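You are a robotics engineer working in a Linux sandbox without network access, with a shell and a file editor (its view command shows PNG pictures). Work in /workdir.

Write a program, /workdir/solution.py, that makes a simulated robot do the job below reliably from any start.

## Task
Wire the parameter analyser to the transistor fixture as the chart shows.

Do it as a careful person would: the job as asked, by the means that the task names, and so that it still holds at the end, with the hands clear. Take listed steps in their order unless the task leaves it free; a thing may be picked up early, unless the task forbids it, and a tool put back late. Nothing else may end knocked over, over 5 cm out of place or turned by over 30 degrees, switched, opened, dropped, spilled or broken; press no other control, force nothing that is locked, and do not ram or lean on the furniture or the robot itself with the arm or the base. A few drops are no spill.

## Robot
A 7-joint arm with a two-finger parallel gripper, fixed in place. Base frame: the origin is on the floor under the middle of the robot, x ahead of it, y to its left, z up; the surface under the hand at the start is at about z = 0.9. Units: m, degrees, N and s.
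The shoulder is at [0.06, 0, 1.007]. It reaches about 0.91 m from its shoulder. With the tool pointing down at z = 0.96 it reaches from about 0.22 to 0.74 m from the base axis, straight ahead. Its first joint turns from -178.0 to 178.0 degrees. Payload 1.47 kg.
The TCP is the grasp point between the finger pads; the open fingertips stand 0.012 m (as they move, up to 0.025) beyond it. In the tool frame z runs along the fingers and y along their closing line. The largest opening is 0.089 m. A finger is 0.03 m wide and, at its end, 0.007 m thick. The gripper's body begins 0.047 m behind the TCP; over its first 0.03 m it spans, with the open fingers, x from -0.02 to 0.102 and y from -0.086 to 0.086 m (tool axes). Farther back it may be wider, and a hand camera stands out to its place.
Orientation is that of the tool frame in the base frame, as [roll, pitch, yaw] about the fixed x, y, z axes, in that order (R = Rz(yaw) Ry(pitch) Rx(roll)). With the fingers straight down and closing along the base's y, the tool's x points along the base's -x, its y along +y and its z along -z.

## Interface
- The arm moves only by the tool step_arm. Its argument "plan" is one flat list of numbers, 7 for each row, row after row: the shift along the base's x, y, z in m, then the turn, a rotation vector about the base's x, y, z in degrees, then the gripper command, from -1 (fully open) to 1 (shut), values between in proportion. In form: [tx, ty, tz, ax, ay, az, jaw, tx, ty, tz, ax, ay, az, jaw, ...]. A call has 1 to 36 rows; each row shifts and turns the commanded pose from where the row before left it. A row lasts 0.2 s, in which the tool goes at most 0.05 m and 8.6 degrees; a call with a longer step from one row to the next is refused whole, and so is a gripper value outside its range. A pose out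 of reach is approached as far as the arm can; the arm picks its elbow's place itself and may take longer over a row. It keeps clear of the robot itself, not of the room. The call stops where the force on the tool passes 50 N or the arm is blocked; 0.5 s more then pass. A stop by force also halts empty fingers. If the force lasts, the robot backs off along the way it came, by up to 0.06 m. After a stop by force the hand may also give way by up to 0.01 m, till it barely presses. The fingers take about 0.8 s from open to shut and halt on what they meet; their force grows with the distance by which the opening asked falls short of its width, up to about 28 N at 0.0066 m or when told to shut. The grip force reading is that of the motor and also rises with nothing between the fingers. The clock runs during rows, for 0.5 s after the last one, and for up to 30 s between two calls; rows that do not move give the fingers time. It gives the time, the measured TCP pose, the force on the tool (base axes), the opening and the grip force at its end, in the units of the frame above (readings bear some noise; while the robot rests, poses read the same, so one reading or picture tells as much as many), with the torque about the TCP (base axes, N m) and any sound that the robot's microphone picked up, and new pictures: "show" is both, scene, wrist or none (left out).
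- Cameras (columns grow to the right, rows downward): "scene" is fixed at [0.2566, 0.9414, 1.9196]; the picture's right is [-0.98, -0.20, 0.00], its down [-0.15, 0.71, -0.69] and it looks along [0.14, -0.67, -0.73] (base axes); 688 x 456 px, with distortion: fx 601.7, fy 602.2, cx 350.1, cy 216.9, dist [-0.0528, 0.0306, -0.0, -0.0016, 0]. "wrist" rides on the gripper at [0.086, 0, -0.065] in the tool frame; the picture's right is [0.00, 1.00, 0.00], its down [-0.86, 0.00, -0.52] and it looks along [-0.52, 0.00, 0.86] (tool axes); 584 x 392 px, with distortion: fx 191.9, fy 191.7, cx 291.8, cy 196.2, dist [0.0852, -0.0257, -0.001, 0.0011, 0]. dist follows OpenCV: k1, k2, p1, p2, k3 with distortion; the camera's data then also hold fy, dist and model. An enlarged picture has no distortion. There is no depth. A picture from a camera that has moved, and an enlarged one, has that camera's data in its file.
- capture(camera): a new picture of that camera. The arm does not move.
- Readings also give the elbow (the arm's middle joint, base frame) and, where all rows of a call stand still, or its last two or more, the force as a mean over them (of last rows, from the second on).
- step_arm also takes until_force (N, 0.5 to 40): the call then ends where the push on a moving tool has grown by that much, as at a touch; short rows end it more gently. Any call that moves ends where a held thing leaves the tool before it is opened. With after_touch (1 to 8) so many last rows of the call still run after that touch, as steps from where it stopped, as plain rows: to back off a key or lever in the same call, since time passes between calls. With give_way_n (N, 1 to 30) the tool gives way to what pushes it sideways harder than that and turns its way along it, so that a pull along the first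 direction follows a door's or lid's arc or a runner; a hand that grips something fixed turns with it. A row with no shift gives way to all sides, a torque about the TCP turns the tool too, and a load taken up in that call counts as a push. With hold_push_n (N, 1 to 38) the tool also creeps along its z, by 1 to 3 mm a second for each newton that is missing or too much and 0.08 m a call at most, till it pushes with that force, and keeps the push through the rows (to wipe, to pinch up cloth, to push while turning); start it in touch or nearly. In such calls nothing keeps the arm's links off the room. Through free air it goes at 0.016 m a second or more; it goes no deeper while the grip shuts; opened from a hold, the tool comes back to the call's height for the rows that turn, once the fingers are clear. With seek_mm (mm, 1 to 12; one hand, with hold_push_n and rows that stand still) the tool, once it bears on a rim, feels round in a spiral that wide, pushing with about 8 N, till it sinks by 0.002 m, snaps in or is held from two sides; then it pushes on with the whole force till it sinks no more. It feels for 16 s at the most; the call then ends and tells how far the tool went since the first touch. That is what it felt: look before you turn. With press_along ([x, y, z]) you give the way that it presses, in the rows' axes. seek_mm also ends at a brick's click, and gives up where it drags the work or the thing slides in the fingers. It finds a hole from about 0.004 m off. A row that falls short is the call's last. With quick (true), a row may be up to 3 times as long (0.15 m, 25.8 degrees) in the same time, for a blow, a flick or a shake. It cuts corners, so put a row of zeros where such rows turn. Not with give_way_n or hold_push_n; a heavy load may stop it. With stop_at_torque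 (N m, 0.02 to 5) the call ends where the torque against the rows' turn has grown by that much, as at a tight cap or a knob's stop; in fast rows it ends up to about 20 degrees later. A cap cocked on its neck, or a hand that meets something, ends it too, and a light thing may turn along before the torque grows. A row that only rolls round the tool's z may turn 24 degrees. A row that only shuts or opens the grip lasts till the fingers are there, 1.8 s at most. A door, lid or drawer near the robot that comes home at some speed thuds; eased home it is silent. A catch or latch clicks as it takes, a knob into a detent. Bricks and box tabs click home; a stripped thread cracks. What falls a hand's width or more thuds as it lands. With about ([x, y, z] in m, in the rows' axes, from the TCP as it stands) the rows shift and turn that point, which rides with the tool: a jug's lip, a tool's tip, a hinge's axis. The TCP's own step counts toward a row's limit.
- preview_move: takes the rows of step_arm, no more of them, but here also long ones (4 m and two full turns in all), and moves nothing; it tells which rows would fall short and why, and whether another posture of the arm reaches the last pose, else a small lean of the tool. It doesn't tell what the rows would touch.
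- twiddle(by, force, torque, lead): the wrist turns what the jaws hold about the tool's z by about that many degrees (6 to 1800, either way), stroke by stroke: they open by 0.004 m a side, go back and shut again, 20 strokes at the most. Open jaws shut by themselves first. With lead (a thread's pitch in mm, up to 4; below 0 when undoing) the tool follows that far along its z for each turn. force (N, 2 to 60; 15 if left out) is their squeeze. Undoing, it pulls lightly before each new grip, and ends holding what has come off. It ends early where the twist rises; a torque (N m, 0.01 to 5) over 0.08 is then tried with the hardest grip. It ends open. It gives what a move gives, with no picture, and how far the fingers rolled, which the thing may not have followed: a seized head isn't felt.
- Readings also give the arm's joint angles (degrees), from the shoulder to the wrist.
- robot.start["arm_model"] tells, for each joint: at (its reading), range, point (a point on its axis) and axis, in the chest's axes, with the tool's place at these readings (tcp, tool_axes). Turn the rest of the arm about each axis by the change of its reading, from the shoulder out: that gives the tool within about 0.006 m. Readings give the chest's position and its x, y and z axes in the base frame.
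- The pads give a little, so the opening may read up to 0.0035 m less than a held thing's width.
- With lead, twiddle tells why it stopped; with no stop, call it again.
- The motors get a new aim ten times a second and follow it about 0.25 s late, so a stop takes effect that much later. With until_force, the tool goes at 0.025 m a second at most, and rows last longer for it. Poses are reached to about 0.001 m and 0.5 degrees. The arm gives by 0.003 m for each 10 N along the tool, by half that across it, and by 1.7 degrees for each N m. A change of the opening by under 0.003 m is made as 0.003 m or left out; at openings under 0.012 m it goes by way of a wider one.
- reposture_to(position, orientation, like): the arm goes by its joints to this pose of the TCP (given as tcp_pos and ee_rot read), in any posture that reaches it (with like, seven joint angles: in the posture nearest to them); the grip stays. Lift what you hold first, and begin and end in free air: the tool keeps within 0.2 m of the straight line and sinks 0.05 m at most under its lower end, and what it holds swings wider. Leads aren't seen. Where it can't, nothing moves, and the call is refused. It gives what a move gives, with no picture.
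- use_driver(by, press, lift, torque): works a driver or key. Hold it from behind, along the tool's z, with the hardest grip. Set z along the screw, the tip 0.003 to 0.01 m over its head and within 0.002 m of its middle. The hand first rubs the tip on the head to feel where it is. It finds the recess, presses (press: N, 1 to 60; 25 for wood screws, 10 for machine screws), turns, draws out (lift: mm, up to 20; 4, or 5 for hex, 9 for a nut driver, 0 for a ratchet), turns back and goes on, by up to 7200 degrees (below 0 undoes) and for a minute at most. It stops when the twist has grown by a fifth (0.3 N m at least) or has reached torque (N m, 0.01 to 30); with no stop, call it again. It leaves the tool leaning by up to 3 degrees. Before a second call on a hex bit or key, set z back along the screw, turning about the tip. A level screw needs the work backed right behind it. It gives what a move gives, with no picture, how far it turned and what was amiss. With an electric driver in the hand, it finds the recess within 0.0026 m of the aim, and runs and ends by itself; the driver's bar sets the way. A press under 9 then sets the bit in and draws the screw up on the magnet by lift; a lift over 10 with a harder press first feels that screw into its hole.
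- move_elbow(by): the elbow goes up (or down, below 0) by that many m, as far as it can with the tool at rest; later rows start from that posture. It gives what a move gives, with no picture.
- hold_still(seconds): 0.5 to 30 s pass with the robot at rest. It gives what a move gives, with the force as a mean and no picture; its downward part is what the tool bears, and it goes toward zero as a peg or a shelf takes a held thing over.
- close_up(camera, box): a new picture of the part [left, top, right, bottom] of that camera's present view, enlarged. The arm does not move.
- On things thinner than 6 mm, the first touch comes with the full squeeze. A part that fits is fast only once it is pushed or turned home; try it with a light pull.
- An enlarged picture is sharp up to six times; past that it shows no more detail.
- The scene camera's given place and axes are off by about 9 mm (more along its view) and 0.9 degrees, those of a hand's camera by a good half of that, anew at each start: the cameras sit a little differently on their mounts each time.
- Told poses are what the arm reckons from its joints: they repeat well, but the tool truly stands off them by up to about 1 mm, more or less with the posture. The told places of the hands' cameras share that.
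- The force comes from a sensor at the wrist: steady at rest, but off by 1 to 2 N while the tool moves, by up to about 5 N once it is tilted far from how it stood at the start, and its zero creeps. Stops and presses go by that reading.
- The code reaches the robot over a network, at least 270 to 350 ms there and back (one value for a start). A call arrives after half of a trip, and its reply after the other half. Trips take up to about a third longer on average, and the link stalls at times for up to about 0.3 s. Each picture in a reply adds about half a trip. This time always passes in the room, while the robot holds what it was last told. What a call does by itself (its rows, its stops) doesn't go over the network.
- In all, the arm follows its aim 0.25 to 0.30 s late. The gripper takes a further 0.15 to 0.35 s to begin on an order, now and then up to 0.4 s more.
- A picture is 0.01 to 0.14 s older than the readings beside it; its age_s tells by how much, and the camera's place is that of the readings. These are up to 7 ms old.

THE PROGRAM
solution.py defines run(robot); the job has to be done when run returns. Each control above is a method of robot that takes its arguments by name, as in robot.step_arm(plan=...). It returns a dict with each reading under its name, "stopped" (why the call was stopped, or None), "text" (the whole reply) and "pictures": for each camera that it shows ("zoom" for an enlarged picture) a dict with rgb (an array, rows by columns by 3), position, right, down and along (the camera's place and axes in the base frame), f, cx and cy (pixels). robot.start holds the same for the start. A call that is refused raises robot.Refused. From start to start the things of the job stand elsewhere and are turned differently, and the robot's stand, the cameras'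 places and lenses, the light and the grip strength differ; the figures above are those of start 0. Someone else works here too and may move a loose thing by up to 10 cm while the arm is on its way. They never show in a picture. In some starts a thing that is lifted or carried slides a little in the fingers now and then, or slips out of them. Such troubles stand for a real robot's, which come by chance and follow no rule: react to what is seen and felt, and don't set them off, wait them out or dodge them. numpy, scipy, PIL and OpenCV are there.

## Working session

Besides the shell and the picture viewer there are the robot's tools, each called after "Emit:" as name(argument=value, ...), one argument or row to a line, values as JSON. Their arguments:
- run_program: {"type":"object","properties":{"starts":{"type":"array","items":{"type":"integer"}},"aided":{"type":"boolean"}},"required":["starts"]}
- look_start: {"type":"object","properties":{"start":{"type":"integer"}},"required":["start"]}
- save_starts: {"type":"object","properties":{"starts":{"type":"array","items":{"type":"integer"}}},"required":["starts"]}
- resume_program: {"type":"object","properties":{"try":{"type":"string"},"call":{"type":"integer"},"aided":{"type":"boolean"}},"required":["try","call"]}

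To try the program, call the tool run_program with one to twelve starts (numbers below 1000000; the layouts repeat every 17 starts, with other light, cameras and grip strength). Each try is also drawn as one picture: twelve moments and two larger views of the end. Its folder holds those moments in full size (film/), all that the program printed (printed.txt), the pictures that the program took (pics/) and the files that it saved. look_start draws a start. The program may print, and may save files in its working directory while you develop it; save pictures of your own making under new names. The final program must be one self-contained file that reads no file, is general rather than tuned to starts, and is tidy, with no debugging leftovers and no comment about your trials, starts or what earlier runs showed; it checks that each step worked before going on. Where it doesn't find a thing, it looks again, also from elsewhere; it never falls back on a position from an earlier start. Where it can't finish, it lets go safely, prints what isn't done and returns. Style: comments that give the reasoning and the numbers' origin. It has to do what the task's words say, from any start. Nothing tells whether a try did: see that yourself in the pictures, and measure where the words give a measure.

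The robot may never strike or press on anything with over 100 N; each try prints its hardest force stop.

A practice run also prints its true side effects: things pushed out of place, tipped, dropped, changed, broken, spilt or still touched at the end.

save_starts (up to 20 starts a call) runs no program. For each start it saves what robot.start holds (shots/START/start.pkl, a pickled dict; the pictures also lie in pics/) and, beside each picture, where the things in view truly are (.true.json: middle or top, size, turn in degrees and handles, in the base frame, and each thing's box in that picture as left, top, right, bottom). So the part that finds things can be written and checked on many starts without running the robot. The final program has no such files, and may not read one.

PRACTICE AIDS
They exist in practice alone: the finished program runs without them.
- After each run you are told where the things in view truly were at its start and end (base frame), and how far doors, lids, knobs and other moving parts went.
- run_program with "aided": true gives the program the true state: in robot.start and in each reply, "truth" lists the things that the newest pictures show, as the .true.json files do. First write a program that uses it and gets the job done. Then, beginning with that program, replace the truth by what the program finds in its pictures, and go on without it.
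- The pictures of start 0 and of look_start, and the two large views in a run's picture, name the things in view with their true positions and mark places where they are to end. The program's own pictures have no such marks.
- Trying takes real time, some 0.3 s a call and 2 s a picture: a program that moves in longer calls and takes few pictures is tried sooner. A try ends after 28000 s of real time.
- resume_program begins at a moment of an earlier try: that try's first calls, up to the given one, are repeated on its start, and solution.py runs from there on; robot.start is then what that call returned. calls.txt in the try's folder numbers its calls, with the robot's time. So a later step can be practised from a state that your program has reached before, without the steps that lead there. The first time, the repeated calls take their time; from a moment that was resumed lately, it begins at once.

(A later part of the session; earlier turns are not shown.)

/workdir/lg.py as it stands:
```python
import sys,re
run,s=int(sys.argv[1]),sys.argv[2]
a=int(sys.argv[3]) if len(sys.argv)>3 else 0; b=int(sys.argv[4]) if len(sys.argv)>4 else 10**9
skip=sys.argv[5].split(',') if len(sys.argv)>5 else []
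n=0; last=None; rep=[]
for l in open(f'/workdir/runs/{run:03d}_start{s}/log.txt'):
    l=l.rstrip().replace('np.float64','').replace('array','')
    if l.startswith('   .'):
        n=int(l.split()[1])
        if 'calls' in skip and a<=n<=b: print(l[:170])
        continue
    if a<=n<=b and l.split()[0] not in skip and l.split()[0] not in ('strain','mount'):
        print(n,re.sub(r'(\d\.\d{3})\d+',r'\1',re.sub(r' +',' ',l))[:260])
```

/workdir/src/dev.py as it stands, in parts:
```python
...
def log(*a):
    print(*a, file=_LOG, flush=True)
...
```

```bash
cd /workdir && cat > t60.py <<'EOF'
import glob,re,sys
import numpy as np
run=int(sys.argv[1]); D=[]
for f in sorted(glob.glob(f'runs/{run:03d}_start*/log.txt')):
    out=[];cur='';oh=''
    for l in open(f):
        w=l.split()
        if l.startswith('on hand'): oh=re.sub(r'(\.\d)\d+',r'\1',l.strip()[8:])
        if l.startswith('====='): cur=w[1][:3]+w[2][0].upper()
        if l.startswith('depth'): d=float(w[1])
        if l.startswith('proud'): out.append(f'{cur}:{d}/{w[1]}'+('' if w[-1]=='True' else '!nostop')); D.append((d,float(w[1]),float(w[2]),float(w[3])*1000))
        if 'did not enter' in l: out.append('NOENTER')
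    print(f.split('/')[1][9:],oh,' '.join(out))
D=np.array(D); print(np.percentile(D,[0,5,25,50,75,95,100],axis=0).T)
EOF
python3 t60.py 60; grep -n "50 N\|passe" runs/060_start150/log.txt | cut -c1-200; python3 lg.py 60 150 0 400 rough,close,others | cut -c1-160
```

```text
143 [ 0.0  0.0 -0.0] yelA:14.9/1.6 yelF:14.4/1.3 whiA:14.6/0.3 whiF:15.0/6.6 whiF:14.6/1.5 oraF:14.7/1.1
144 [ 2.5 -0.0  1.5] yelA:14.2/1.3 yelF:15.4/1.3 whiA:15.2/0.7 whiF:14.8/7.7 whiF:15.0/7.8
145 [ 0.4  0.1 -0.3] yelA:14.9/2.3 yelF:14.3/1.9 whiA:14.5/1.9 whiF:14.6/1.8 oraA:14.3/1.8
148 [0.3 0.2 0.4] yelA:15.2/1.5 yelF:14.5/1.3 oraF:14.9/1.9 oraA:17.3/1.5 whiA:14.9/1.1
149 [0.6  0.0 0.3] yelA:15.1/1.5 yelF:14.7/1.6 greF:14.9/1.6 greA:14.8/1.7 blaA:15.8/0.4
150 [ 0.4  0.0 -0.2] bluF:14.3/0.1
153 [ 0.1 -0.0  0.0] bluF:14.0/1.3 bluA:13.7/1.3
154 [ 0.4 -0.1  0.2] oraF:14.5/2.5 oraA:14.7/1.9 yelA:14.9/1.7 yelF:14.4/2.3 whiA:15.0/1.5
163 [-0.2  0.0  1.9] bluF:14.4/7.7 bluF:15.0/8.7 bluF:15.2/1.4
168 [ 3.1 -0.0  2.2] yelA:15.2/2.0 yelF:15.4/2.4 whiA:15.5/1.7 whiF:15.9/1.5
180 [-2.8 -0.2   4.8] bluF:14.2/3.9 bluF:14.0/7.3 bluF:14.0/0.9
181 [ 0.1 -0.1  0.0] bluF:14.3/-0.8 bluA:16.4/0.1
[[13.7   14.    14.4   14.8   15.075 15.875 17.3  ]
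 [-0.8    0.15   1.3    1.6    1.975  7.7    8.7  ]
 [-1.1   -0.15   0.7    1.05   1.675  7.     8.   ]
 [ 5.2    5.675  9.9    9.9   10.    10.7   12.5  ]]
61:   . 45 step 88.7 [0.6167, 0.0548, 0.9732] F [-5.1, -0.9, 0.9] w 0.0145 q [16, 0, -10, 126, -6, 24, 10] stopped in row 35: the force on the tool passed its limit at stops so far: 1, the hardest at 
63:   . 46 step 91.1 [0.5621, 0.0546, 1.0351] F [-1.4, -0.5, -1.1] w 0.014 q [16, -14, -8, 132, -10, 32, 15]  stops so far: 1, the hardest at 50 N 
64:   . 47 repo 93.0 [0.3798, -0.0027, 1.2613] F [-1.5, -0.4, -1.2] w 0.014 q [0, -45, 0, 116, 0, 77, 0]  stops so far: 1, the hardest at 50 N 
65:   . 48 step 94.7 [0.3801, -0.0025, 1.261] F [-1.7, -0.3, -1.3] w 0.0113 q [0, -45, 0, 116, 0, 77, 0]  stops so far: 1, the hardest at 50 N 
67:   . 50 step 98.6 [0.6028, 0.1702, 1.152] F [-1.2, -0.5, -1.1] w 0.0113 q [-1, -4, 21, 102, -11, 52, 24]  stops so far: 1, the hardest at 50 N 
70:   . 52 step 102.6 [0.3814, -0.0027, 1.2601] F [-1.2, -0.3, -1.2] w 0.0113 q [0, -45, 0, 116, 0, 77, 0]  stops so far: 1, the hardest at 50 N 
74:   . 56 repo 105.3 [0.3811, -0.0029, 1.2612] F [-1.8, -0.5, -0.9] w 0.0113 q [0, -45, 0, 116, 0, 77, 0]  stops so far: 1, the hardest at 50 N 
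75:   . 57 step 108.9 [0.5118, 0.1708, 1.0656] F [-2.3, -0.4, -1.5] w 0.0113 q [-18, -33, 39, 150, -16, 4, 42]  stops so far: 1, the hardest at 50 N 
80:   . 59 repo 112.1 [0.3801, -0.0066, 1.2616] F [-1.5, -0.3, -1.0] w 0.0113 q [18, -46, -9, 116, -10, 78, 5]  stops so far: 1, the hardest at 50 N 
81:   . 60 step 114.6 [0.5791, 0.044, 1.0375] F [-1.2, -0.5, -0.8] w 0.014 q [20, -11, -15, 129, -7, 32, 6]  stops so far: 1, the hardest at 50 N 
82:   . 61 step 118.9 [0.609, 0.0443, 0.9567] F [-1.3, -0.3, -1.1] w 0.014 q [20, 0, -16, 131, -1, 19, 1]  stops so far: 1, the hardest at 50 N 
83:   . 62 step 125.2 [0.6261, 0.046, 0.9677] F [-1.4, -0.3, -0.8] w 0.0131 q [20, 2, -15, 125, 0, 22, 0] stopped in row 28: the force on the tool changed by as much  stops so far: 1, the hardest at 5
85:   . 63 step 127.3 [0.5785, 0.0433, 1.0369] F [-1.5, -0.3, -0.5] w 0.0131 q [19, -12, -14, 130, -7, 30, 7]  stops so far: 1, the hardest at 50 N 
86:   . 64 repo 129.3 [0.3802, -0.0029, 1.2611] F [-1.4, -0.4, -1.6] w 0.0131 q [0, -45, 0, 116, 0, 77, 0]  stops so far: 1, the hardest at 50 N 
87:   . 65 step 130.3 [0.3798, -0.0032, 1.261] F [-1.4, -0.5, -1.0] w 0.0131 q [0, -45, 0, 116, 0, 77, 0]  stops so far: 1, the hardest at 50 N 
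89:   . 67 step 133.6 [0.6088, 0.1681, 1.1508] F [-1.7, -0.8, -1.0] w 0.0131 q [-1, -3, 21, 101, -11, 52, 25]  stops so far: 1, the hardest at 50 N 
92:   . 69 step 137.6 [0.3806, -0.0031, 1.2609] F [-1.6, -0.7, -0.7] w 0.0131 q [0, -45, 0, 116, 0, 77, 0]  stops so far: 1, the hardest at 50 N 
96:   . 73 repo 140.2 [0.3806, -0.0031, 1.261] F [-1.7, -0.8, -0.7] w 0.0131 q [0, -45, 0, 116, 0, 77, 0]  stops so far: 1, the hardest at 50 N 
97:   . 74 step 142.9 [0.5185, 0.1676, 1.0649] F [-1.9, -0.7, -1.2] w 0.0131 q [-22, -34, 44, 150, -5, 2, 33]  stops so far: 1, the hardest at 50 N 
100:   . 76 repo 145.9 [0.3804, -0.0028, 1.2612] F [-2.1, -0.4, -0.9] w 0.0131 q [0, -45, 0, 116, 0, 77, 0]  stops so far: 1, the hardest at 50 N 
102:   . 77 repo 147.4 [0.3805, -0.0024, 1.2613] F [-1.4, -0.5, -0.8] w 0.0131 q [16, -46, -7, 116, -10, 78, 9]  stops so far: 1, the hardest at 50 N 
103:   . 78 step 150.9 [0.5781, -0.3408, 1.0509] F [-1.9, -0.4, -1.1] w 0.0131 q [79, -23, -107, 102, -8, 43, -30]  stops so far: 1, the hardest at 50 N 
108:   . 80 repo 155.4 [0.3806, -0.0024, 1.2605] F [-1.5, -0.5, -1.0] w 0.0131 q [0, -45, 0, 116, 0, 77, 0]  stops so far: 1, the hardest at 50 N 
109:   . 81 step 156.4 [0.3802, -0.0039, 1.2618] F [-1.6, -0.5, -1.0] w 0.0131 q [0, -45, 0, 116, 0, 77, 0]  stops so far: 1, the hardest at 50 N 
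115:   . 85 repo 161.7 [0.4211, 0.0371, 1.2612] F [-2.1, -1.0, 0.3] w 0.0131 q [28, -5, 0, 78, -31, 119, 104]  stops so far: 1, the hardest at 50 N 
116:   . 86 step 165.6 [0.3425, -0.2862, 1.0198] F [-2.0, -0.5, 0.3] w 0.0131 q [14, -36, -38, 139, -55, 70, 91]  stops so far: 1, the hardest at 50 N 
121:   . 88 step 169.3 [0.343, -0.3153, 0.9504] F [-2.7, -0.8, 0.3] w 0.0223 q [9, -25, -38, 150, -82, 58, 115]  stops so far: 1, the hardest at 50 N 
122:   . 89 step 172.1 [0.3436, -0.3159, 0.928] F [-2.7, -0.8, 1.4] w 0.0223 q [9, -21, -40, 151, -84, 54, 119] stopped in row 9: the force on the tool changed by as much a stops so far: 1, the hardes
124:   . 90 step 174.0 [0.3437, -0.3159, 0.928] F [-2.7, -0.8, 0.8] w 0.0223 q [9, -21, -40, 151, -84, 54, 119]  stops so far: 1, the hardest at 50 N 
125:   . 91 step 175.9 [0.3442, -0.3153, 0.9279] F [-2.5, -0.6, 0.7] w 0.0131 q [9, -21, -40, 151, -84, 54, 119]  stops so far: 1, the hardest at 50 N [pic]
128:   . 92 step 178.5 [0.3435, -0.3152, 0.9675] F [-2.5, -0.7, 0.5] w 0.0131 q [8, -27, -36, 149, -80, 59, 112]  stops so far: 1, the hardest at 50 N 
129:   . 93 step 181.5 [0.3801, -0.2813, 0.9886] F [-2.1, -1.3, 0.1] w 0.0131 q [14, -26, -37, 140, -57, 60, 112]  stops so far: 1, the hardest at 50 N 
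130:   . 94 step 184.6 [0.4163, -0.2477, 1.0093] F [-1.5, -0.8, -0.2] w 0.0131 q [19, -25, -41, 132, -39, 60, 116]  stops so far: 1, the hardest at 50 N 
131:   . 95 step 187.6 [0.4519, -0.2143, 1.0303] F [-1.3, -0.2, -0.6] w 0.0131 q [24, -26, -45, 128, -23, 57, 122]  stops so far: 1, the hardest at 50 N 
132:   . 96 step 190.6 [0.4879, -0.1806, 1.0515] F [-1.0, 0.2, -1.1] w 0.0131 q [26, -28, -48, 128, -9, 49, 129]  stops so far: 1, the hardest at 50 N 
133:   . 97 step 193.7 [0.525, -0.1472, 1.0725] F [-0.9, -0.2, -1.4] w 0.0131 q [31, -31, -50, 132, 2, 36, 137]  stops so far: 1, the hardest at 50 N 
134:   . 98 step 199.3 [0.6442, -0.1491, 1.072] F [-1.1, 0.1, -1.6] w 0.0131 q [83, -13, -98, 110, 18, 35, 129]  stops so far: 1, the hardest at 50 N 
135:   . 99 step 202.4 [0.6449, -0.1481, 1.016] F [-0.8, 0.1, -1.2] w 0.0131 q [90, -17, -104, 116, 15, 27, 128]  stops so far: 1, the hardest at 50 N 
136:   . 100 step 203.5 [0.6441, -0.1481, 1.0157] F [-1.0, 0.0, -1.3] w 0.0131 q [89, -17, -104, 116, 15, 27, 128]  stops so far: 1, the hardest at 50 N 
137:   . 101 step 204.6 [0.6628, -0.1484, 1.0106] F [-0.7, 0.0, -1.0] w 0.0131 q [98, -20, -111, 113, 11, 26, 131]  stops so far: 1, the hardest at 50 N 
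138:   . 102 step 206.8 [0.6628, -0.1485, 1.0023] F [-0.9, 0.0, -0.4] w 0.0131 q [99, -21, -112, 114, 10, 25, 131] stopped in row 7: the force on the tool changed by as much a stops so far: 1, the har
141:   . 104 step 208.6 [0.6627, -0.1486, 1.0085] F [-0.8, -0.2, -1.3] w 0.0131 q [98, -21, -111, 113, 10, 26, 131]  stops so far: 1, the hardest at 50 N 
142:   . 105 step 209.9 [0.6447, -0.1496, 1.0085] F [-0.8, -0.2, -1.5] w 0.0131 q [91, -18, -105, 117, 14, 26, 128]  stops so far: 1, the hardest at 50 N 
144:   . 107 step 211.4 [0.6456, -0.1491, 1.0085] F [-0.9, -0.1, -1.4] w 0.0131 q [91, -18, -106, 117, 14, 26, 129]  stops so far: 1, the hardest at 50 N 
145:   . 108 step 213.2 [0.6454, -0.1488, 1.0013] F [-1.5, -0.2, -1.1] w 0.0131 q [92, -19, -106, 117, 14, 25, 129] stopped in row 5: the force on the tool changed by as much a stops so far: 1, the ha
146:   . 109 step 214.3 [0.6456, -0.1487, 1.0014] F [-2.9, 0.2, 1.8] w 0.0129 q [92, -19, -106, 117, 14, 24, 128]  stops so far: 1, the hardest at 50 N 
147:   . 110 step 215.3 [0.6448, -0.1489, 0.9985] F [-2.0, 0.1, 3.0] w 0.0129 q [92, -19, -106, 118, 14, 24, 128]  stops so far: 1, the hardest at 50 N 
148:   . 111 step 216.4 [0.6449, -0.1489, 0.9982] F [-1.6, 0.8, 5.0] w 0.0129 q [92, -19, -107, 118, 14, 24, 128]  stops so far: 1, the hardest at 50 N 
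149:   . 112 step 217.5 [0.6448, -0.149, 0.9951] F [-0.9, 0.9, 4.1] w 0.0129 q [93, -19, -107, 118, 14, 24, 128]  stops so far: 1, the hardest at 50 N 
150:   . 113 step 218.6 [0.6445, -0.1491, 0.9943] F [-2.0, 0.5, 7.0] w 0.0129 q [92, -19, -107, 118, 14, 23, 128]  stops so far: 1, the hardest at 50 N 
151:   . 114 step 219.6 [0.6445, -0.1491, 0.9935] F [-3.6, 0.8, 10.3] w 0.0129 q [92, -20, -107, 118, 13, 23, 128]  stops so far: 1, the hardest at 50 N 
152:   . 115 step 220.7 [0.6446, -0.1491, 0.9929] F [-5.5, 1.2, 13.5] w 0.0129 q [92, -20, -107, 118, 13, 23, 128]  stops so far: 1, the hardest at 50 N 
153:   . 116 step 225.7 [0.6446, -0.149, 0.9915] F [-4.0, 0.7, 11.0] w 0.0129 q [93, -20, -107, 118, 13, 23, 128]  stops so far: 1, the hardest at 50 N 
154:   . 117 step 226.8 [0.6446, -0.1491, 0.99] F [-2.2, 0.8, 12.0] w 0.0129 q [93, -20, -107, 119, 13, 23, 128]  stops so far: 1, the hardest at 50 N 
155:   . 118 step 227.8 [0.6446, -0.149, 0.9884] F [-1.7, -0.2, 12.3] w 0.0129 q [93, -20, -107, 119, 13, 22, 128]  heard: snap stops so far: 1, the hardest at 50 N 
156:   . 119 step 228.9 [0.6443, -0.1488, 0.9885] F [3.3, -0.3, 4.7] w 0.0129 q [92, -20, -107, 119, 14, 21, 127]  stops so far: 1, the hardest at 50 N 
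157:   . 120 step 230.0 [0.6445, -0.1488, 0.9887] F [3.2, -0.2, 2.5] w 0.0129 q [93, -20, -107, 119, 14, 22, 128]  stops so far: 1, the hardest at 50 N 
159:   . 121 step 231.9 [0.6445, -0.1489, 0.9884] F [2.8, -0.7, -1.0] w 0.0129 q [93, -20, -107, 119, 14, 22, 128] stopped in row 6: the force on the tool changed by as much a stops so far: 1, the har
162:   . 122 step 233.8 [0.6445, -0.1489, 0.9884] F [-0.9, -0.1, -1.2] w 0.0221 q [93, -20, -107, 119, 14, 22, 128]  stops so far: 1, the hardest at 50 N 
163:   . 123 step 235.5 [0.6572, -0.1438, 1.0213] F [-1.2, -0.7, -1.8] w 0.0221 q [96, -18, -109, 113, 12, 28, 131]  stops so far: 1, the hardest at 50 N 
164:   . 124 step 237.7 [0.6567, -0.1431, 1.0215] F [-1.1, -0.2, -2.0] w 0.0099 q [95, -18, -109, 113, 12, 28, 131]  stops so far: 1, the hardest at 50 N 
165:   . 125 step 240.3 [0.6573, -0.1433, 1.0141] F [-1.2, -0.1, -0.1] w 0.0099 q [96, -19, -109, 114, 12, 27, 131] stopped in row 9: the force on the tool changed by as much a stops so far: 1, the ha
168:   . 127 step 242.2 [0.6573, -0.1433, 1.0141] F [-0.9, -0.2, -1.2] w 0.0239 q [96, -19, -109, 114, 12, 27, 131]  stops so far: 1, the hardest at 50 N 
169:   . 128 step 244.5 [0.59, -0.1678, 1.1885] F [-0.9, -0.2, -1.4] w 0.0239 q [45, -15, -63, 102, 12, 53, 135]  stops so far: 1, the hardest at 50 N 
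171:   . 129 repo 247.3 [0.4004, 0.0311, 1.2611] F [-2.0, -0.7, -0.5] w 0.0239 q [-1, -26, 18, 98, -22, 98, 72]  stops so far: 1, the hardest at 50 N 
172:   . 130 step 250.3 [0.6459, -0.111, 1.0431] F [-2.3, -0.4, 0.2] w 0.032 q [-8, 10, 6, 99, -32, 58, 72]  stops so far: 1, the hardest at 50 N 
173:   . 131 step 253.6 [0.6595, -0.1371, 0.9912] F [-1.8, 0.0, 1.6] w 0.032 q [-10, 15, 4, 101, -34, 50, 73]  stops so far: 1, the hardest at 50 N 
174:   . 132 step 259.5 [0.6611, -0.1359, 0.9919] F [0.9, 0.5, 1.5] w 0.0136 q [-10, 15, 4, 100, -34, 50, 73]  stops so far: 1, the hardest at 50 N 
176:   . 133 step 265.4 [0.6833, -0.1375, 1.007] F [-18.7, 0.6, -1.6] w 0.014 q [-6, 33, 5, 67, -30, 81, 60]  stops so far: 1, the hardest at 50 N 
179:   . 135 step 267.5 [0.6885, -0.1379, 1.0113] F [-21.0, 4.6, 4.8] w 0.0129 q [-6, 35, 5, 64, -30, 83, 59]  stops so far: 1, the hardest at 50 N 
182:   . 137 step 269.5 [0.6965, -0.1495, 0.9976] F [-6.3, -7.8, -13.5] w 0.0161 q [-6, 37, 4, 63, -30, 81, 58]  stops so far: 1, the hardest at 50 N 
185:   . 139 step 273.4 [0.6895, -0.1499, 1.0008] F [-2.5, -0.1, 0.6] w 0.0136 q [-10, 21, 4, 91, -32, 54, 70] stopped in row 10: the held thing left the tool; the command stops so far: 1, the hardest
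189:   . 140 step 275.7 [0.6897, -0.1501, 1.0007] F [-2.8, -1.2, 0.6] w 0.014 q [-9, 21, 4, 91, -32, 54, 70] stopped in row 7: the force on the tool changed by as much a stops so far: 1, the hardest a
191:   . 141 step 277.1 [0.6903, -0.1497, 0.9995] F [-2.1, -0.6, 0.2] w 0.0315 q [-9, 21, 4, 91, -32, 54, 70]  stops so far: 1, the hardest at 50 N 
192:   . 142 step 279.1 [0.6757, -0.1233, 1.1325] F [-1.8, -0.5, 0.3] w 0.0315 q [-6, 17, 5, 76, -28, 72, 64]  stops so far: 1, the hardest at 50 N 
193:   . 143 repo 281.5 [0.38, -0.0026, 1.2612] F [-1.5, -0.1, -0.7] w 0.0315 q [0, -45, 0, 117, 0, 77, 0]  stops so far: 1, the hardest at 50 N 
194:   . 144 step 283.1 [0.3802, -0.0033, 1.2605] F [-1.4, -0.5, -0.8] w 0.012 q [0, -45, 0, 116, 0, 77, 0]  stops so far: 1, the hardest at 50 N 
198:   . 148 step 288.0 [0.6103, -0.1613, 1.1364] F [-1.3, -0.2, -0.9] w 0.0115 q [0, -3, -19, 104, 10, 49, -23]  stops so far: 1, the hardest at 50 N 
202:   . 150 step 290.6 [0.6104, -0.1614, 1.141] F [-1.4, -0.2, -1.0] w 0.0115 q [0, -3, -19, 103, 10, 50, -23]  stops so far: 1, the hardest at 50 N 
203:   . 151 repo 292.5 [0.3797, -0.0027, 1.2612] F [-1.3, -0.1, -0.8] w 0.012 q [0, -45, 0, 116, 0, 77, 0]  stops so far: 1, the hardest at 50 N 
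204:   . 152 step 295.0 [0.5212, -0.1624, 1.0645] F [-2.0, -0.4, -1.4] w 0.0115 q [21, -32, -41, 150, 6, 2, -32]  stops so far: 1, the hardest at 50 N 
209:   . 154 repo 298.6 [0.3953, 0.0284, 1.2609] F [-2.0, -0.6, -0.1] w 0.012 q [19, -29, 4, 102, -28, 96, 69]  stops so far: 1, the hardest at 50 N 
210:   . 155 step 301.8 [0.6668, -0.1291, 1.0426] F [-1.8, -0.5, -0.2] w 0.0315 q [7, 12, -15, 98, -23, 49, 57]  stops so far: 1, the hardest at 50 N 
211:   . 156 step 305.0 [0.6857, -0.1526, 0.9914] F [-2.2, -0.9, -0.2] w 0.0315 q [5, 18, -16, 98, -22, 42, 56]  stops so far: 1, the hardest at 50 N 
212:   . 157 step 306.7 [0.6862, -0.1514, 0.9914] F [-4.3, -1.2, 0.1] w 0.0129 q [5, 18, -15, 98, -21, 42, 56] stopped in row 1: the force on the tool passed its limit at  stops so far: 2, the hardest
214:   . 158 step 310.1 [0.6919, -0.1496, 0.9924] F [-8.9, 0.2, -3.3] w 0.0147 q [6, 25, -15, 85, -22, 57, 52] stopped in row 12: the held thing left the tool; the command stops so far: 2, the hardest
217:   . 160 step 312.1 [0.6885, -0.1504, 0.9927] F [-11.6, 0.0, -0.5] w 0.0129 q [5, 19, -15, 96, -22, 45, 55]  stops so far: 2, the hardest at 50 N 
219:   . 161 step 313.2 [0.6883, -0.1504, 0.9927] F [-9.1, -0.4, -1.5] w 0.0129 q [5, 19, -15, 96, -22, 44, 55]  stops so far: 2, the hardest at 50 N 
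221:   . 162 step 314.3 [0.6879, -0.1503, 0.9925] F [-4.5, -1.8, -2.3] w 0.0129 q [5, 19, -16, 97, -22, 43, 56]  stops so far: 2, the hardest at 50 N 
< truncated lines 106-160 >
... q [11, 7, -20, 113, -27, 37, 57]  stops so far: 3, the hardest at 50 N 
344:   . 246 step 474.2 [0.6375, -0.1352, 0.9936] F [2.1, -0.9, -0.6] w 0.0129 q [10, 8, -20, 112, -25, 37, 55]  stops so far: 3, the hardest at 50 N 
346:   . 247 step 475.3 [0.6377, -0.1353, 0.9937] F [-0.8, -0.3, 0.0] w 0.0129 q [10, 8, -20, 112, -25, 38, 55]  stops so far: 3, the hardest at 50 N 
349:   . 248 step 477.4 [0.6377, -0.1351, 0.9935] F [-1.9, -0.6, 0.6] w 0.0129 q [10, 8, -20, 112, -25, 38, 55] stopped in row 7: the force on the tool changed by as much a stops so far: 3, the hardes
351:   . 249 step 479.1 [0.6376, -0.1352, 0.9932] F [-2.3, -0.7, -0.4] w 0.032 q [10, 8, -20, 112, -25, 38, 55]  stops so far: 3, the hardest at 50 N 
352:   . 250 step 481.0 [0.6168, -0.1129, 1.1244] F [-2.1, -0.8, -0.5] w 0.032 q [12, 0, -17, 100, -22, 58, 50]  stops so far: 3, the hardest at 50 N 
353:   . 251 repo 483.0 [0.3802, -0.003, 1.2607] F [-1.6, -0.9, -0.6] w 0.032 q [0, -45, 0, 117, 0, 77, 0]  stops so far: 3, the hardest at 50 N 
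354:   . 252 step 484.6 [0.38, -0.0027, 1.2608] F [-1.5, -0.5, -1.0] w 0.012 q [0, -45, 0, 116, 0, 77, 0]  stops so far: 3, the hardest at 50 N 
356:   . 254 step 487.6 [0.5698, -0.1503, 1.1396] F [-1.6, -1.0, -0.2] w 0.012 q [1, -12, -18, 112, 6, 49, -20]  stops so far: 3, the hardest at 50 N 
359:   . 256 step 490.6 [0.3797, -0.0032, 1.26] F [-1.3, -0.6, -1.0] w 0.012 q [0, -45, 0, 116, 0, 77, 0]  stops so far: 3, the hardest at 50 N 
363:   . 260 step 494.5 [0.5698, -0.1509, 1.1379] F [-1.5, -0.3, -0.8] w 0.012 q [1, -12, -19, 112, 6, 49, -20]  stops so far: 3, the hardest at 50 N 
368:   . 262 repo 498.2 [0.3984, 0.0305, 1.2616] F [-2.3, -0.9, -0.4] w 0.012 q [23, -25, 3, 99, -30, 100, 76]  stops so far: 3, the hardest at 50 N 
369:   . 263 step 501.1 [0.6304, -0.1194, 1.0432] F [-2.3, -0.5, 0.1] w 0.032 q [11, 6, -16, 104, -27, 53, 66]  stops so far: 3, the hardest at 50 N 
370:   . 264 step 504.5 [0.6463, -0.1445, 0.9907] F [-2.3, -0.6, -0.3] w 0.032 q [9, 12, -17, 106, -27, 44, 66]  stops so far: 3, the hardest at 50 N 
371:   . 265 step 506.2 [0.6471, -0.1437, 0.9913] F [0.1, -0.2, 0.9] w 0.0131 q [9, 12, -17, 106, -27, 44, 66]  stops so far: 3, the hardest at 50 N 
375:   . 267 step 508.6 [0.6505, -0.144, 0.9918] F [-20.4, 0.7, 6.9] w 0.0131 q [8, 14, -17, 103, -25, 48, 65]  stops so far: 3, the hardest at 50 N 
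378:   . 269 step 511.0 [0.6596, -0.1438, 0.9917] F [-24.6, -0.5, 7.9] w 0.0131 q [8, 16, -17, 100, -25, 49, 64]  stops so far: 3, the hardest at 50 N 
381:   . 271 step 513.5 [0.6718, -0.142, 0.9916] F [-22.7, -3.5, 6.4] w 0.0131 q [8, 18, -17, 97, -24, 49, 64]  stops so far: 3, the hardest at 50 N 
384:   . 273 step 515.5 [0.6726, -0.1418, 0.9919] F [-33.6, -6.0, 9.4] w 0.0131 q [8, 19, -17, 95, -24, 51, 64]  stops so far: 3, the hardest at 50 N 
387:   . 275 step 519.1 [0.6705, -0.1422, 0.9915] F [-5.9, -0.7, 2.6] w 0.0131 q [8, 17, -17, 99, -24, 47, 64]  stops so far: 3, the hardest at 50 N 
389:   . 276 step 520.1 [0.6703, -0.1421, 0.9915] F [-3.1, -2.0, -1.1] w 0.0131 q [8, 17, -17, 99, -24, 46, 64]  stops so far: 3, the hardest at 50 N 
392:   . 277 step 522.5 [0.6703, -0.1419, 0.9914] F [-5.2, -1.5, 0.8] w 0.0131 q [8, 17, -17, 99, -25, 46, 65] stopped in row 7: the force on the tool changed by as much a stops so far: 3, the hardest
394:   . 278 step 523.9 [0.6712, -0.1406, 0.9911] F [-2.2, -0.7, -0.2] w 0.032 q [8, 17, -17, 99, -25, 46, 65]  stops so far: 3, the hardest at 50 N 
395:   . 279 step 525.8 [0.6555, -0.1153, 1.1226] F [-2.1, -0.8, -0.3] w 0.032 q [10, 11, -15, 86, -22, 65, 59]  stops so far: 3, the hardest at 50 N 
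396:   . 280 repo 528.0 [0.3798, -0.0035, 1.2609] F [-1.4, -0.3, -0.7] w 0.032 q [0, -45, 0, 116, 0, 77, 0]  stops so far: 3, the hardest at 50 N 
397:   . 281 step 529.6 [0.3804, -0.0022, 1.2608] F [-1.2, -0.2, -0.9] w 0.012 q [0, -45, 0, 117, 0, 77, 0]  stops so far: 3, the hardest at 50 N 
401:   . 285 step 534.6 [0.5931, -0.1473, 1.1399] F [-1.4, -0.4, -1.3] w 0.012 q [1, -8, -18, 108, 7, 49, -20]  stops so far: 3, the hardest at 50 N 
405:   . 287 step 537.2 [0.5931, -0.147, 1.1414] F [-1.1, -0.2, -1.1] w 0.012 q [1, -8, -18, 108, 7, 49, -20]  stops so far: 3, the hardest at 50 N 
408:   . 288 repo 540.2 [0.3988, 0.0304, 1.2606] F [-1.9, -0.7, 0.0] w 0.012 q [23, -25, 3, 99, -30, 101, 77]  stops so far: 3, the hardest at 50 N 
409:   . 289 step 543.4 [0.6525, -0.1161, 1.0433] F [-1.7, -0.4, 0.0] w 0.032 q [10, 11, -15, 98, -25, 55, 66]  stops so far: 3, the hardest at 50 N 
410:   . 290 step 546.9 [0.6687, -0.1425, 0.9918] F [-2.2, -0.7, 0.0] w 0.032 q [7, 17, -16, 100, -25, 47, 65]  stops so far: 3, the hardest at 50 N 
411:   . 291 step 548.6 [0.6693, -0.1419, 0.9923] F [0.0, -0.1, 0.7] w 0.0129 q [7, 16, -16, 100, -25, 47, 65]  stops so far: 3, the hardest at 50 N 
415:   . 293 step 550.6 [0.6703, -0.1418, 0.9924] F [-10.0, -3.2, 3.6] w 0.0129 q [8, 18, -16, 98, -24, 48, 65]  stops so far: 3, the hardest at 50 N 
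418:   . 295 step 552.6 [0.6718, -0.1416, 0.9925] F [-20.1, -4.6, 6.5] w 0.0131 q [8, 18, -16, 96, -24, 50, 65]  stops so far: 3, the hardest at 50 N 
421:   . 297 step 554.6 [0.6768, -0.1394, 0.9925] F [-21.8, -6.3, 6.9] w 0.0131 q [8, 20, -16, 95, -24, 51, 65]  stops so far: 3, the hardest at 50 N 
424:   . 299 step 557.6 [0.6751, -0.1399, 0.9924] F [-6.5, -0.6, 1.8] w 0.0131 q [7, 18, -16, 97, -24, 48, 65]  stops so far: 3, the hardest at 50 N 
426:   . 300 step 558.7 [0.6749, -0.1399, 0.9923] F [-4.5, -0.9, 1.4] w 0.0131 q [7, 18, -16, 98, -24, 48, 65]  stops so far: 3, the hardest at 50 N 
429:   . 301 step 561.0 [0.6742, -0.1396, 0.992] F [-4.7, -0.5, 1.5] w 0.0131 q [8, 18, -16, 98, -24, 47, 66] stopped in row 8: the force on the tool changed by as much a stops so far: 3, the hardest 
431:   . 302 step 562.7 [0.6761, -0.1399, 0.9911] F [-1.9, -0.7, -0.2] w 0.032 q [7, 18, -16, 98, -24, 47, 66]  stops so far: 3, the hardest at 50 N 
432:   . 303 step 564.6 [0.6596, -0.1136, 1.1222] F [-2.1, -0.6, -0.7] w 0.032 q [10, 12, -15, 85, -22, 66, 61]  stops so far: 3, the hardest at 50 N 
433:   . 304 repo 566.8 [0.3799, -0.0034, 1.2605] F [-1.1, -0.3, -0.6] w 0.032 q [0, -45, 0, 116, 0, 77, 0]  stops so far: 3, the hardest at 50 N 
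434:   . 305 step 568.5 [0.3801, -0.0022, 1.2614] F [-0.9, -0.4, -0.9] w 0.012 q [0, -45, 0, 116, 0, 77, 0]  stops so far: 3, the hardest at 50 N 
436:   . 307 step 571.6 [0.5954, -0.146, 1.1395] F [-1.4, -0.5, -0.6] w 0.012 q [1, -7, -18, 108, 8, 49, -20]  stops so far: 3, the hardest at 50 N 
439:   . 309 step 574.9 [0.3797, -0.0028, 1.2617] F [-1.2, -0.2, -0.7] w 0.012 q [0, -45, 0, 116, 0, 77, 0]  stops so far: 3, the hardest at 50 N 
443:   . 313 step 579.9 [0.5961, -0.144, 1.1384] F [-1.2, -0.4, -0.9] w 0.012 q [1, -7, -18, 108, 8, 48, -20]  stops so far: 3, the hardest at 50 N 
446:   . 315 repo 583.1 [0.3812, -0.0035, 1.2602] F [-1.3, -0.3, -0.9] w 0.012 q [0, -45, 0, 116, 0, 77, 0]  stops so far: 3, the hardest at 50 N 
447:   . 316 step 585.8 [0.5058, -0.1451, 1.0665] F [-1.7, -0.2, -1.1] w 0.012 q [15, -35, -35, 154, 4, 2, -28]  stops so far: 3, the hardest at 50 N 
450:   . 318 repo 588.9 [0.38, -0.0032, 1.2609] F [-1.3, -0.1, -0.9] w 0.012 q [0, -45, 0, 117, 0, 77, 0]  stops so far: 3, the hardest at 50 N 
451:   . 319 step 590.1 [0.3805, -0.0035, 1.2607] F [-1.5, -0.1, -1.1] w 0.012 q [0, -45, 0, 116, 0, 77, 0]  stops so far: 3, the hardest at 50 N 
457:   . 323 repo 596.9 [0.3806, -0.0035, 1.2612] F [-0.8, -0.4, -1.0] w 0.012 q [0, -45, 0, 116, 0, 77, 0]  stops so far: 3, the hardest at 50 N 
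458:   . 324 step 598.1 [0.3806, -0.0025, 1.2608] F [-1.1, -0.4, -1.1] w 0.012 q [0, -45, 0, 116, 0, 77, 0]  stops so far: 3, the hardest at 50 N 
464:   . 328 repo 604.9 [0.4466, -0.0327, 1.2614] F [1.9, 0.8, -0.5] w 0.012 q [-17, 29, -5, 24, 32, 150, -129]  stops so far: 3, the hardest at 50 N 
465:   . 329 step 607.9 [0.4046, 0.2534, 1.0185] F [2.0, 1.1, -0.6] w 0.012 q [22, -2, -1, 113, 29, 82, -119]  stops so far: 3, the hardest at 50 N 
470:   . 331 step 612.0 [0.3828, 0.277, 0.9504] F [3.0, 1.7, -0.4] w 0.0221 q [21, 6, -3, 120, 44, 82, -132]  stops so far: 3, the hardest at 50 N 
471:   . 332 step 614.7 [0.3836, 0.2771, 0.9313] F [2.5, 1.4, 1.5] w 0.0221 q [20, 8, -2, 121, 45, 80, -134] stopped in row 9: the force on the tool changed by as much a stops so far: 3, the hardest a
473:   . 333 step 615.8 [0.3835, 0.2771, 0.9356] F [2.9, 1.5, -0.2] w 0.0221 q [20, 7, -2, 120, 44, 80, -134]  stops so far: 3, the hardest at 50 N 
474:   . 334 step 617.3 [0.3835, 0.2772, 0.9354] F [3.0, 1.6, -0.3] w 0.0131 q [20, 7, -2, 120, 44, 80, -134]  stops so far: 3, the hardest at 50 N [pic]
477:   . 335 step 619.6 [0.3806, 0.2767, 0.9682] F [3.0, 1.7, -0.8] w 0.0131 q [20, 4, -2, 119, 44, 84, -131]  stops so far: 3, the hardest at 50 N 
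478:   . 336 step 622.6 [0.4197, 0.2591, 0.9982] F [1.8, 0.9, -0.7] w 0.0131 q [23, 0, 0, 114, 27, 76, -128]  stops so far: 3, the hardest at 50 N 
17 on hand [ 0.429 0.010 -0.226]
17 boxes [[0.674, 0.179, 0.971, -0.106, -0.002], [0.663, -0.142, 0.957, -0.684, -0.001]] table 0.901 az -0.457
20 chart analyser [0 4 0 1 2 3 4] [0. 0.21 1. 0.99 0.98 0.99 0.99] [0. 0.07 0.28 0.28 0.14 0.29 0.17]
20 chart fixture [6 5 2 0 3 1 5] [0.05 0.02 0.99 0.97 0.98 0.97 0.96] [0.01 0.04 0.44 0.63 0.79 0.44 0.22]
20 chart analyser [4 0 1 2 3 4 5] [0.21 1. 0.99 0.98 0.99 0.99 0.98] [0.07 0.28 0.28 0.14 0.29 0.17 0.78]
20 chart fixture [5 2 0 3 1 5 6] [0.02 0.99 0.97 0.98 0.97 0.96 0.96] [0.04 0.44 0.63 0.79 0.44 0.22 0.52]
20 chart analyser [0 1 2 3 4 5 6] [1. 0.99 0.98 0.99 0.99 0.98 0.97] [0.28 0.28 0.14 0.29 0.17 0.78 0.85]
20 chart fixture [2 0 3 1 5 6 4] [0.99 0.97 0.98 0.97 0.96 0.96 0.93] [0.44 0.63 0.79 0.44 0.22 0.52 0.3 ]
20 CHART [('red', 0, 2), ('orange', 1, 0), ('blue', 2, 3), ('green', 3, 1), ('yellow', 4, 5), ('black', 5, 6), ('white', 6, 4)]
34 on top {} unseen []
38 beside [('yellow', ([-0.079 , 0.133]), (99.5), 0.95)]
41 touching analyser yellow 0.063 [ 0.026 -0.036]
41 pinch -1.0
45 nudged -1.0 [-5.1 -0.9 0.9] [-0.011 0.000 -0.004]
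51 measured analyser [ 0.682 0.173 0.971 3.881 -0.001] 0.978
58 touching analyser yellow 0.066 [-0.043 -0.108]
58 pinch -1.0
62 nudged -1.0 [-1.4 -0.3 -0.8] [-0.019 0.000 -0.009]
68 measured analyser [ 0.687 0.171 0.971 6.159 -0.000] 0.949
75 pinch 0
79 beside [('yellow', ([ 0.043, -0.196]), (-79.0), 0.82)]
79 ===== slide [0.033 0.086] 15
79 ===== blue fixture 3
87 take [ 0.343 -0.334 0.901] az -90 tilt 50 roll 0 open 0.022 crowding 0.0
89 landed -0.4
91 width 0.013
91 tip [14.556 0. 48.198] way 0
103 touch -0.7
120 push seated 1.3:3(2) 4.2:4(1) 4.5:6(1) 7.6:5(1) 8.4:8(1) 9.2:12(3) 9.8:15(5) R 11.2:12(3) 12.7:13(2) 14.3:14(1)
121 pressed 0.3 [ 2.8 -0.7 -1. ]
121 depth 14.3
126 proud 0.1 0.0 0.009 [-1.2 -0.1 -0.1] True
132 handle 0.013 [ 2.7 0.5 -0.1]
134 go miss [59.6 -0.9] tipped 10.3 hand 16.2 yaw -11.5 load [16.9 -0.6 3.2] w 0.014
136 go miss [59.5 -0.9] tipped 13.7 hand 20.5 yaw -11.8 load [19.2 -4.6 -3.2] w 0.012
138 go miss [33.1 12. ] tipped 0.8 hand 6.9 yaw -2.3 load [ 4.5 7.8 15.1] w 0.016
139 ease [-0.7 -0.1 -1. ]
139 ease [-0.7 -0.1 -1. ]
139 ease [-0.7 -0.1 -1. ]
140 pressed 0.1 [-2.8 -1.2 0.6]
149 measured fixture [ 0.689 -0.156 0.958 8.557 0.003] 0.949
149 TROUBLE the fixture did not tip
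153 in front [0. 0.]
153 ===== slide [0.023 0.065 ] 15
157 handle 0.012 [-2.1 -0.3 0.3]
159 go miss [17.7 12.3] tipped 0.0 hand 0.8 yaw 0.7 load [ 6.7 -1.1 3.1] w 0.014
160 ease [-9.4 0.9 -0.3]
161 ease [-6.9 0.5 -1.3]
162 ease [-2.3 -0.9 -2.1]
163 pressed 0.4 [-5.2 -1. 0. ]
172 measured fixture [ 0.688 -0.156 0.957 8.665 0.002 ] 0.960
172 TROUBLE the fixture did not tip
176 in front [0. 0.]
176 ===== slide [0.022 0.064] 15
180 handle 0.014 [2.4 2. 0.1]
182 go miss [14.3 14.5] tipped 9.8 hand 14.2 yaw 1.4 load [27.2 20.1 9.4] w 0.014
183 ease [ 7.4 -8.1 -5.6]
184 ease [-1.9 0.7 4.3]
185 ease [ 2.2 -0.9 2.4]
186 pressed 0.4 [-0.9 -1.2 0.2]
193 measured fixture [ 0.698 -0.160 0.959 12.263 -0.000] 0.909
199 measured fixture [ 0.698 -0.160 0.958 12.248 -0.000] 0.877
199 TROUBLE the fixture is stuck
203 in front [0. 0.]
203 ===== slide [0.025 0.082] 15
207 handle 0.013 [0.7 2.7 0. ]
209 go miss [15.6 19.4] tipped 0.0 hand 2.2 yaw 1.9 load [4.4 2. 6.4] w 0.016
210 ease [-0.1 0.3 -0.7]
210 ease [-0.1 0.3 -0.7]
210 ease [-0.1 0.3 -0.7]
211 pressed 0.2 [-1.6 -0.7 0. ]
218 measured fixture [ 0.701 -0.162 0.959 13.005 -0.003] 0.908
224 measured fixture [ 0.702 -0.162 0.958 13.042 -0.000] 0.879
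224 TROUBLE the fixture did not tip
228 in front [0. 0.]
228 ===== slide [-0.015 -0.015] 0
232 handle 0.012 [0.1 1.1 0.5]
233 go miss [-53.8 19.9] tipped 0.0 hand 0.1 yaw 13.7 load [-0.1 -1.1 -0.5] w 0.012
235 go miss [-48.7 19.3] tipped 0.0 hand -0.6 yaw 13.2 load [-15.1 4.2 0.1] w 0.013
237 go miss [-37.1 17.7] tipped 0.0 hand -0.1 yaw 10.5 load [-12.7 5.6 0. ] w 0.013
239 go miss [-33. 17.3] tipped 0.0 hand 0.8 yaw 9.9 load [-0.4 -1.1 -0.7] w 0.012
241 go miss [-22.2 14.5] tipped 0.0 hand 1.1 yaw 7.7 load [-14.3 6.2 0.2] w 0.012
243 go miss [-11.5 10.7] tipped 0.0 hand 1.0 yaw 5.5 load [-13.2 8.6 -0.1] w 0.012
245 go miss [-1.6 5.5] tipped 0.0 hand 1.3 yaw 3.1 load [-12.5 11.3 0.3] w 0.012
246 ease [ 4.2 -0.2 -0.4]
247 ease [1.3 0.4 0.2]
247 ease [1.3 0.4 0.2]
248 pressed 0.2 [-1.9 -0.6 0.6]
255 measured fixture [ 0.649 -0.149 0.958 2.413 -0.006] 0.929
261 measured fixture [ 0.649 -0.149 0.958 2.423 -0.006] 0.943
261 ===== slide [0.015 0.015] 0
265 handle 0.013 [2.4 0.4 1.2]
266 go miss [28.3 5.7] tipped 0.0 hand -0.4 yaw 3.3 load [-2.4 -0.4 -1.2] w 0.013
268 go miss [26.6 6.6] tipped 0.0 hand 0.0 yaw 3.4 load [18.1 -1.3 -7.2] w 0.013
270 go miss [18.1 6. ] tipped 0.0 hand -0.1 yaw 3.3 load [22.3 -0.1 -8.2] w 0.013
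272 go miss [6. 4.4] tipped 0.0 hand -0.1 yaw 2.6 load [20.4 2.9 -6.7] w 0.013
274 go miss [5.7 4.3] tipped 0.0 hand 0.1 yaw 2.6 load [31.3 5.4 -9.7] w 0.013
275 ease [-3.6 -0.1 2.9]
276 ease [-0.8 -1.4 -0.8]
276 ease [-0.8 -1.4 -0.8]
277 pressed 0.1 [-5.2 -1.5 0.8]
286 measured fixture [ 0.671 -0.147 0.958 1.57 0.001] 0.884
286 TROUBLE the fixture is stuck
287 ===== slide [0.015 0.015] 0
291 handle 0.012 [2.2 0.6 0.7]
292 go miss [5.9 4.4] tipped 0.0 hand 0.1 yaw 2.3 load [-2.2 -0.6 -0.7] w 0.012
294 go miss [5.7 4.3] tipped 0.0 hand 0.2 yaw 2.4 load [ 7.8 2.5 -3.6] w 0.012
296 go miss [5.6 4.2] tipped 0.0 hand 0.3 yaw 2.4 load [17.9 3.9 -6.5] w 0.013
298 go miss [0.6 2.9] tipped 0.0 hand 0.3 yaw 2.0 load [19.6 5.6 -6.9] w 0.013
299 ease [-4.3 0.1 1.8]
300 ease [-2.3 -0.2 1.4]
300 ease [-2.3 -0.2 1.4]
301 pressed 0.3 [-4.7 -0.5 1.5]
308 measured fixture [ 0.675 -0.145 0.958 1.092 -0.005] 0.898
314 measured fixture [ 0.675 -0.145 0.958 1.089 -0.005 ] 0.943
317 pinch 0
322 order ['blue', 'yellow', 'white', 'orange', 'green', 'black', 'red']
322 ===== blue analyser 2
330 take [0.368 0.291 0.901] az 133 tilt 50 roll 0 open 0.022 crowding 21.4
332 landed 2.9
334 width 0.013
334 tip [ 9.683 -0. 53.551] way 0
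```

```bash
cd /workdir && for s in 143 144 163 180 181; do python3 lg.py 60 $s 0 400 | grep -E "proud|push" | cut -c1-200 | sed "s/^/$s /"; done
```

```text
143 113 push seated 3.8:1(0) 4.5:3(1) 7.3:4(1) 8.0:4(2) 8.9:7(2) 9.7:8(1) 10.1:10(1) 11.7:11(1) 14.3:11(0)
143 119 proud 1.6 1.1 0.009 [ 0. -0.4 1. ] True
143 164 push seated 3.5:3(0) 3.8:5(1) 4.9:7(2) 7.9:5(2) 8.2:9(3) 8.7:11(2) 8.9:13(2) 9.4:15(1) R 10.3:14(0) 10.3:17(2) 10.4:19(2) 14.4:17(1)
143 170 proud 1.3 1.2 0.009 [ 0.4 -0.5 0.9] True
143 214 push seated 4.0:1(2) 4.2:4(2) 5.3:5(2) 8.0:5(2) 8.3:8(2) 8.7:10(1) 9.0:12(1) 9.6:14(3) R 11.0:12(1) 11.7:14(3) 13.8:15(2)
143 220 proud 0.3 -0.2 0.012 [0.2 0.1 0.5] True
143 265 push seated 3.8:3(2) 4.1:5(2) 5.1:7(1) 8.2:5(1) 8.5:9(1) 8.9:11(2) 9.2:14(2) R 10.1:13(2) 10.1:15(1) 10.2:18(3) 10.5:20(2) 14.7:18(0)
143 271 proud 6.6 6.4 0.005 [ 0.2 -1.5 0.2] True
143 303 push seated 1.0:3(1) 1.3:6(2) S 5.4:2(2) 5.5:2(2) 5.4:6(3) 7.0:5(0) 8.2:8(1) 8.6:9(0) 9.0:12(1) 9.7:15(2) R 10.3:13(1) 10.4:17(3) 10.6:18(2) 14.3:16(1)
143 309 proud 1.5 1.4 0.009 [ 0.2 -0.3 1. ] True
143 350 push seated 1.5:3(1) 4.9:3(1) 7.6:3(1) 8.2:5(0) 9.0:7(0) 10.2:8(2) 11.9:9(1) 14.5:10(1)
143 356 proud 1.1 0.9 0.010 [-0.3 -0.4 0.5] True
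144 130 push seated 5.8:3(1) 7.3:4(1) 8.5:6(1) 8.7:8(2) 9.2:10(1) 10.0:12(1) 11.8:12(0) 14.1:13(0)
144 136 proud 1.3 0.7 0.010 [-0.5 0.3 0.5] True
144 180 push seated 4.2:2(1) 4.8:4(1) 7.8:4(2) 8.3:5(1) 8.6:8(1) 9.4:11(2) 10.1:13(1) R 10.9:11(1) 10.9:14(1) 10.9:17(2) 15.0:15(2)
144 186 proud 1.3 0.6 0.010 [-1.3 1.1 0.6] True
144 233 push seated 4.3:2(1) 4.5:4(0) 4.8:7(3) 7.6:6(1) 8.2:9(0) 8.6:10(1) 9.1:13(1) 9.6:15(3) R 10.4:14(2) 10.5:16(2) 10.6:18(2) 10.8:21(2) 14.5:19(1)
144 239 proud 0.7 0.2 0.010 [-0.6 0.2 0. ] True
144 286 push seated 4.3:0(3) 4.4:3(1) 5.2:5(1) 8.2:4(2) 8.7:7(1) 9.4:9(2) 9.9:11(2) 10.4:13(0) 10.6:15(2) R 14.3:12(3)
144 292 proud 7.7 7.0 0.005 [-2.6 -0.4 -0.6] True
144 318 push seated 1.5:2(1) 4.9:2(0) 5.2:5(2) 8.2:5(2) 8.7:6(0) 9.4:8(1) 9.9:11(2) 10.8:13(2) 13.6:12(0)
144 324 proud 7.8 7.3 0.005 [-1.3 0.2 -0.9] True
163 116 push seated 5.8:1(2) 7.8:3(1) 9.0:6(2) 9.7:8(1) 12.3:8(2) 14.1:9(1)
163 122 proud 7.7 6.9 0.006 [ 0.8 -0.6 -1.3] True
163 146 push seated 2.0:4(1) S 9.3:1(0) 9.3:5(2) 10.0:7(3) 11.4:9(1) 13.7:9(1)
163 152 proud 8.7 8.0 0.005 [ 0.4 -0.1 -0.9] True
163 179 push seated 4.4:2(1) 7.5:3(1) 8.6:3(1) 10.1:7(3) 10.7:8(2) 13.3:9(2) 14.8:9(1)
163 185 proud 1.4 0.7 0.01 [0.6 0.4 0. ] True
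180 103 push seated 0.2:3(1) 0.4:8(3) S 5.9:1(1) 6.7:4(0) 7.8:5(0) 8.8:8(3) 9.3:11(2) 9.4:14(3) R 13.8:8(1)
180 109 proud 3.9 3.6 0.006 [-0.7 -0.5 1. ] True
180 133 push seated 2.3:2(2) 4.2:4(1) 7.3:4(1) 8.0:6(2) 8.9:8(2) 9.7:11(3) 13.1:9(1)
180 139 proud 7.3 7.0 0.005 [-1.1 -0.2 0.6] True
180 167 push seated 2.5:1(0) 4.0:4(1) 6.7:3(2) 8.0:6(3) 8.6:7(0) 9.7:10(2) 11.5:8(1) 14.0:12(2)
180 173 proud 0.9 0.9 0.01 [-0.6 0.2 1.5] True
181 99 push seated 5.1:2(1) 7.0:3(1) 8.7:6(2) 9.2:8(2) 10.1:10(1) 12.9:9(1)
181 105 proud -0.8 -1.1 0.009 [ 0.1 -0.2 1.3] True
181 283 push seated 3.0:3(0) 3.8:4(1) 4.3:7(1) 7.8:5(0) 7.7:8(1) 8.4:10(2) 8.8:12(2) 9.1:14(1) R 10.1:14(2) 10.2:16(2) 10.4:17(2) 10.8:19(2) 15.9:17(1)
181 289 proud 0.1 -0.0 0.009 [0.1 0. 0.9] True
```

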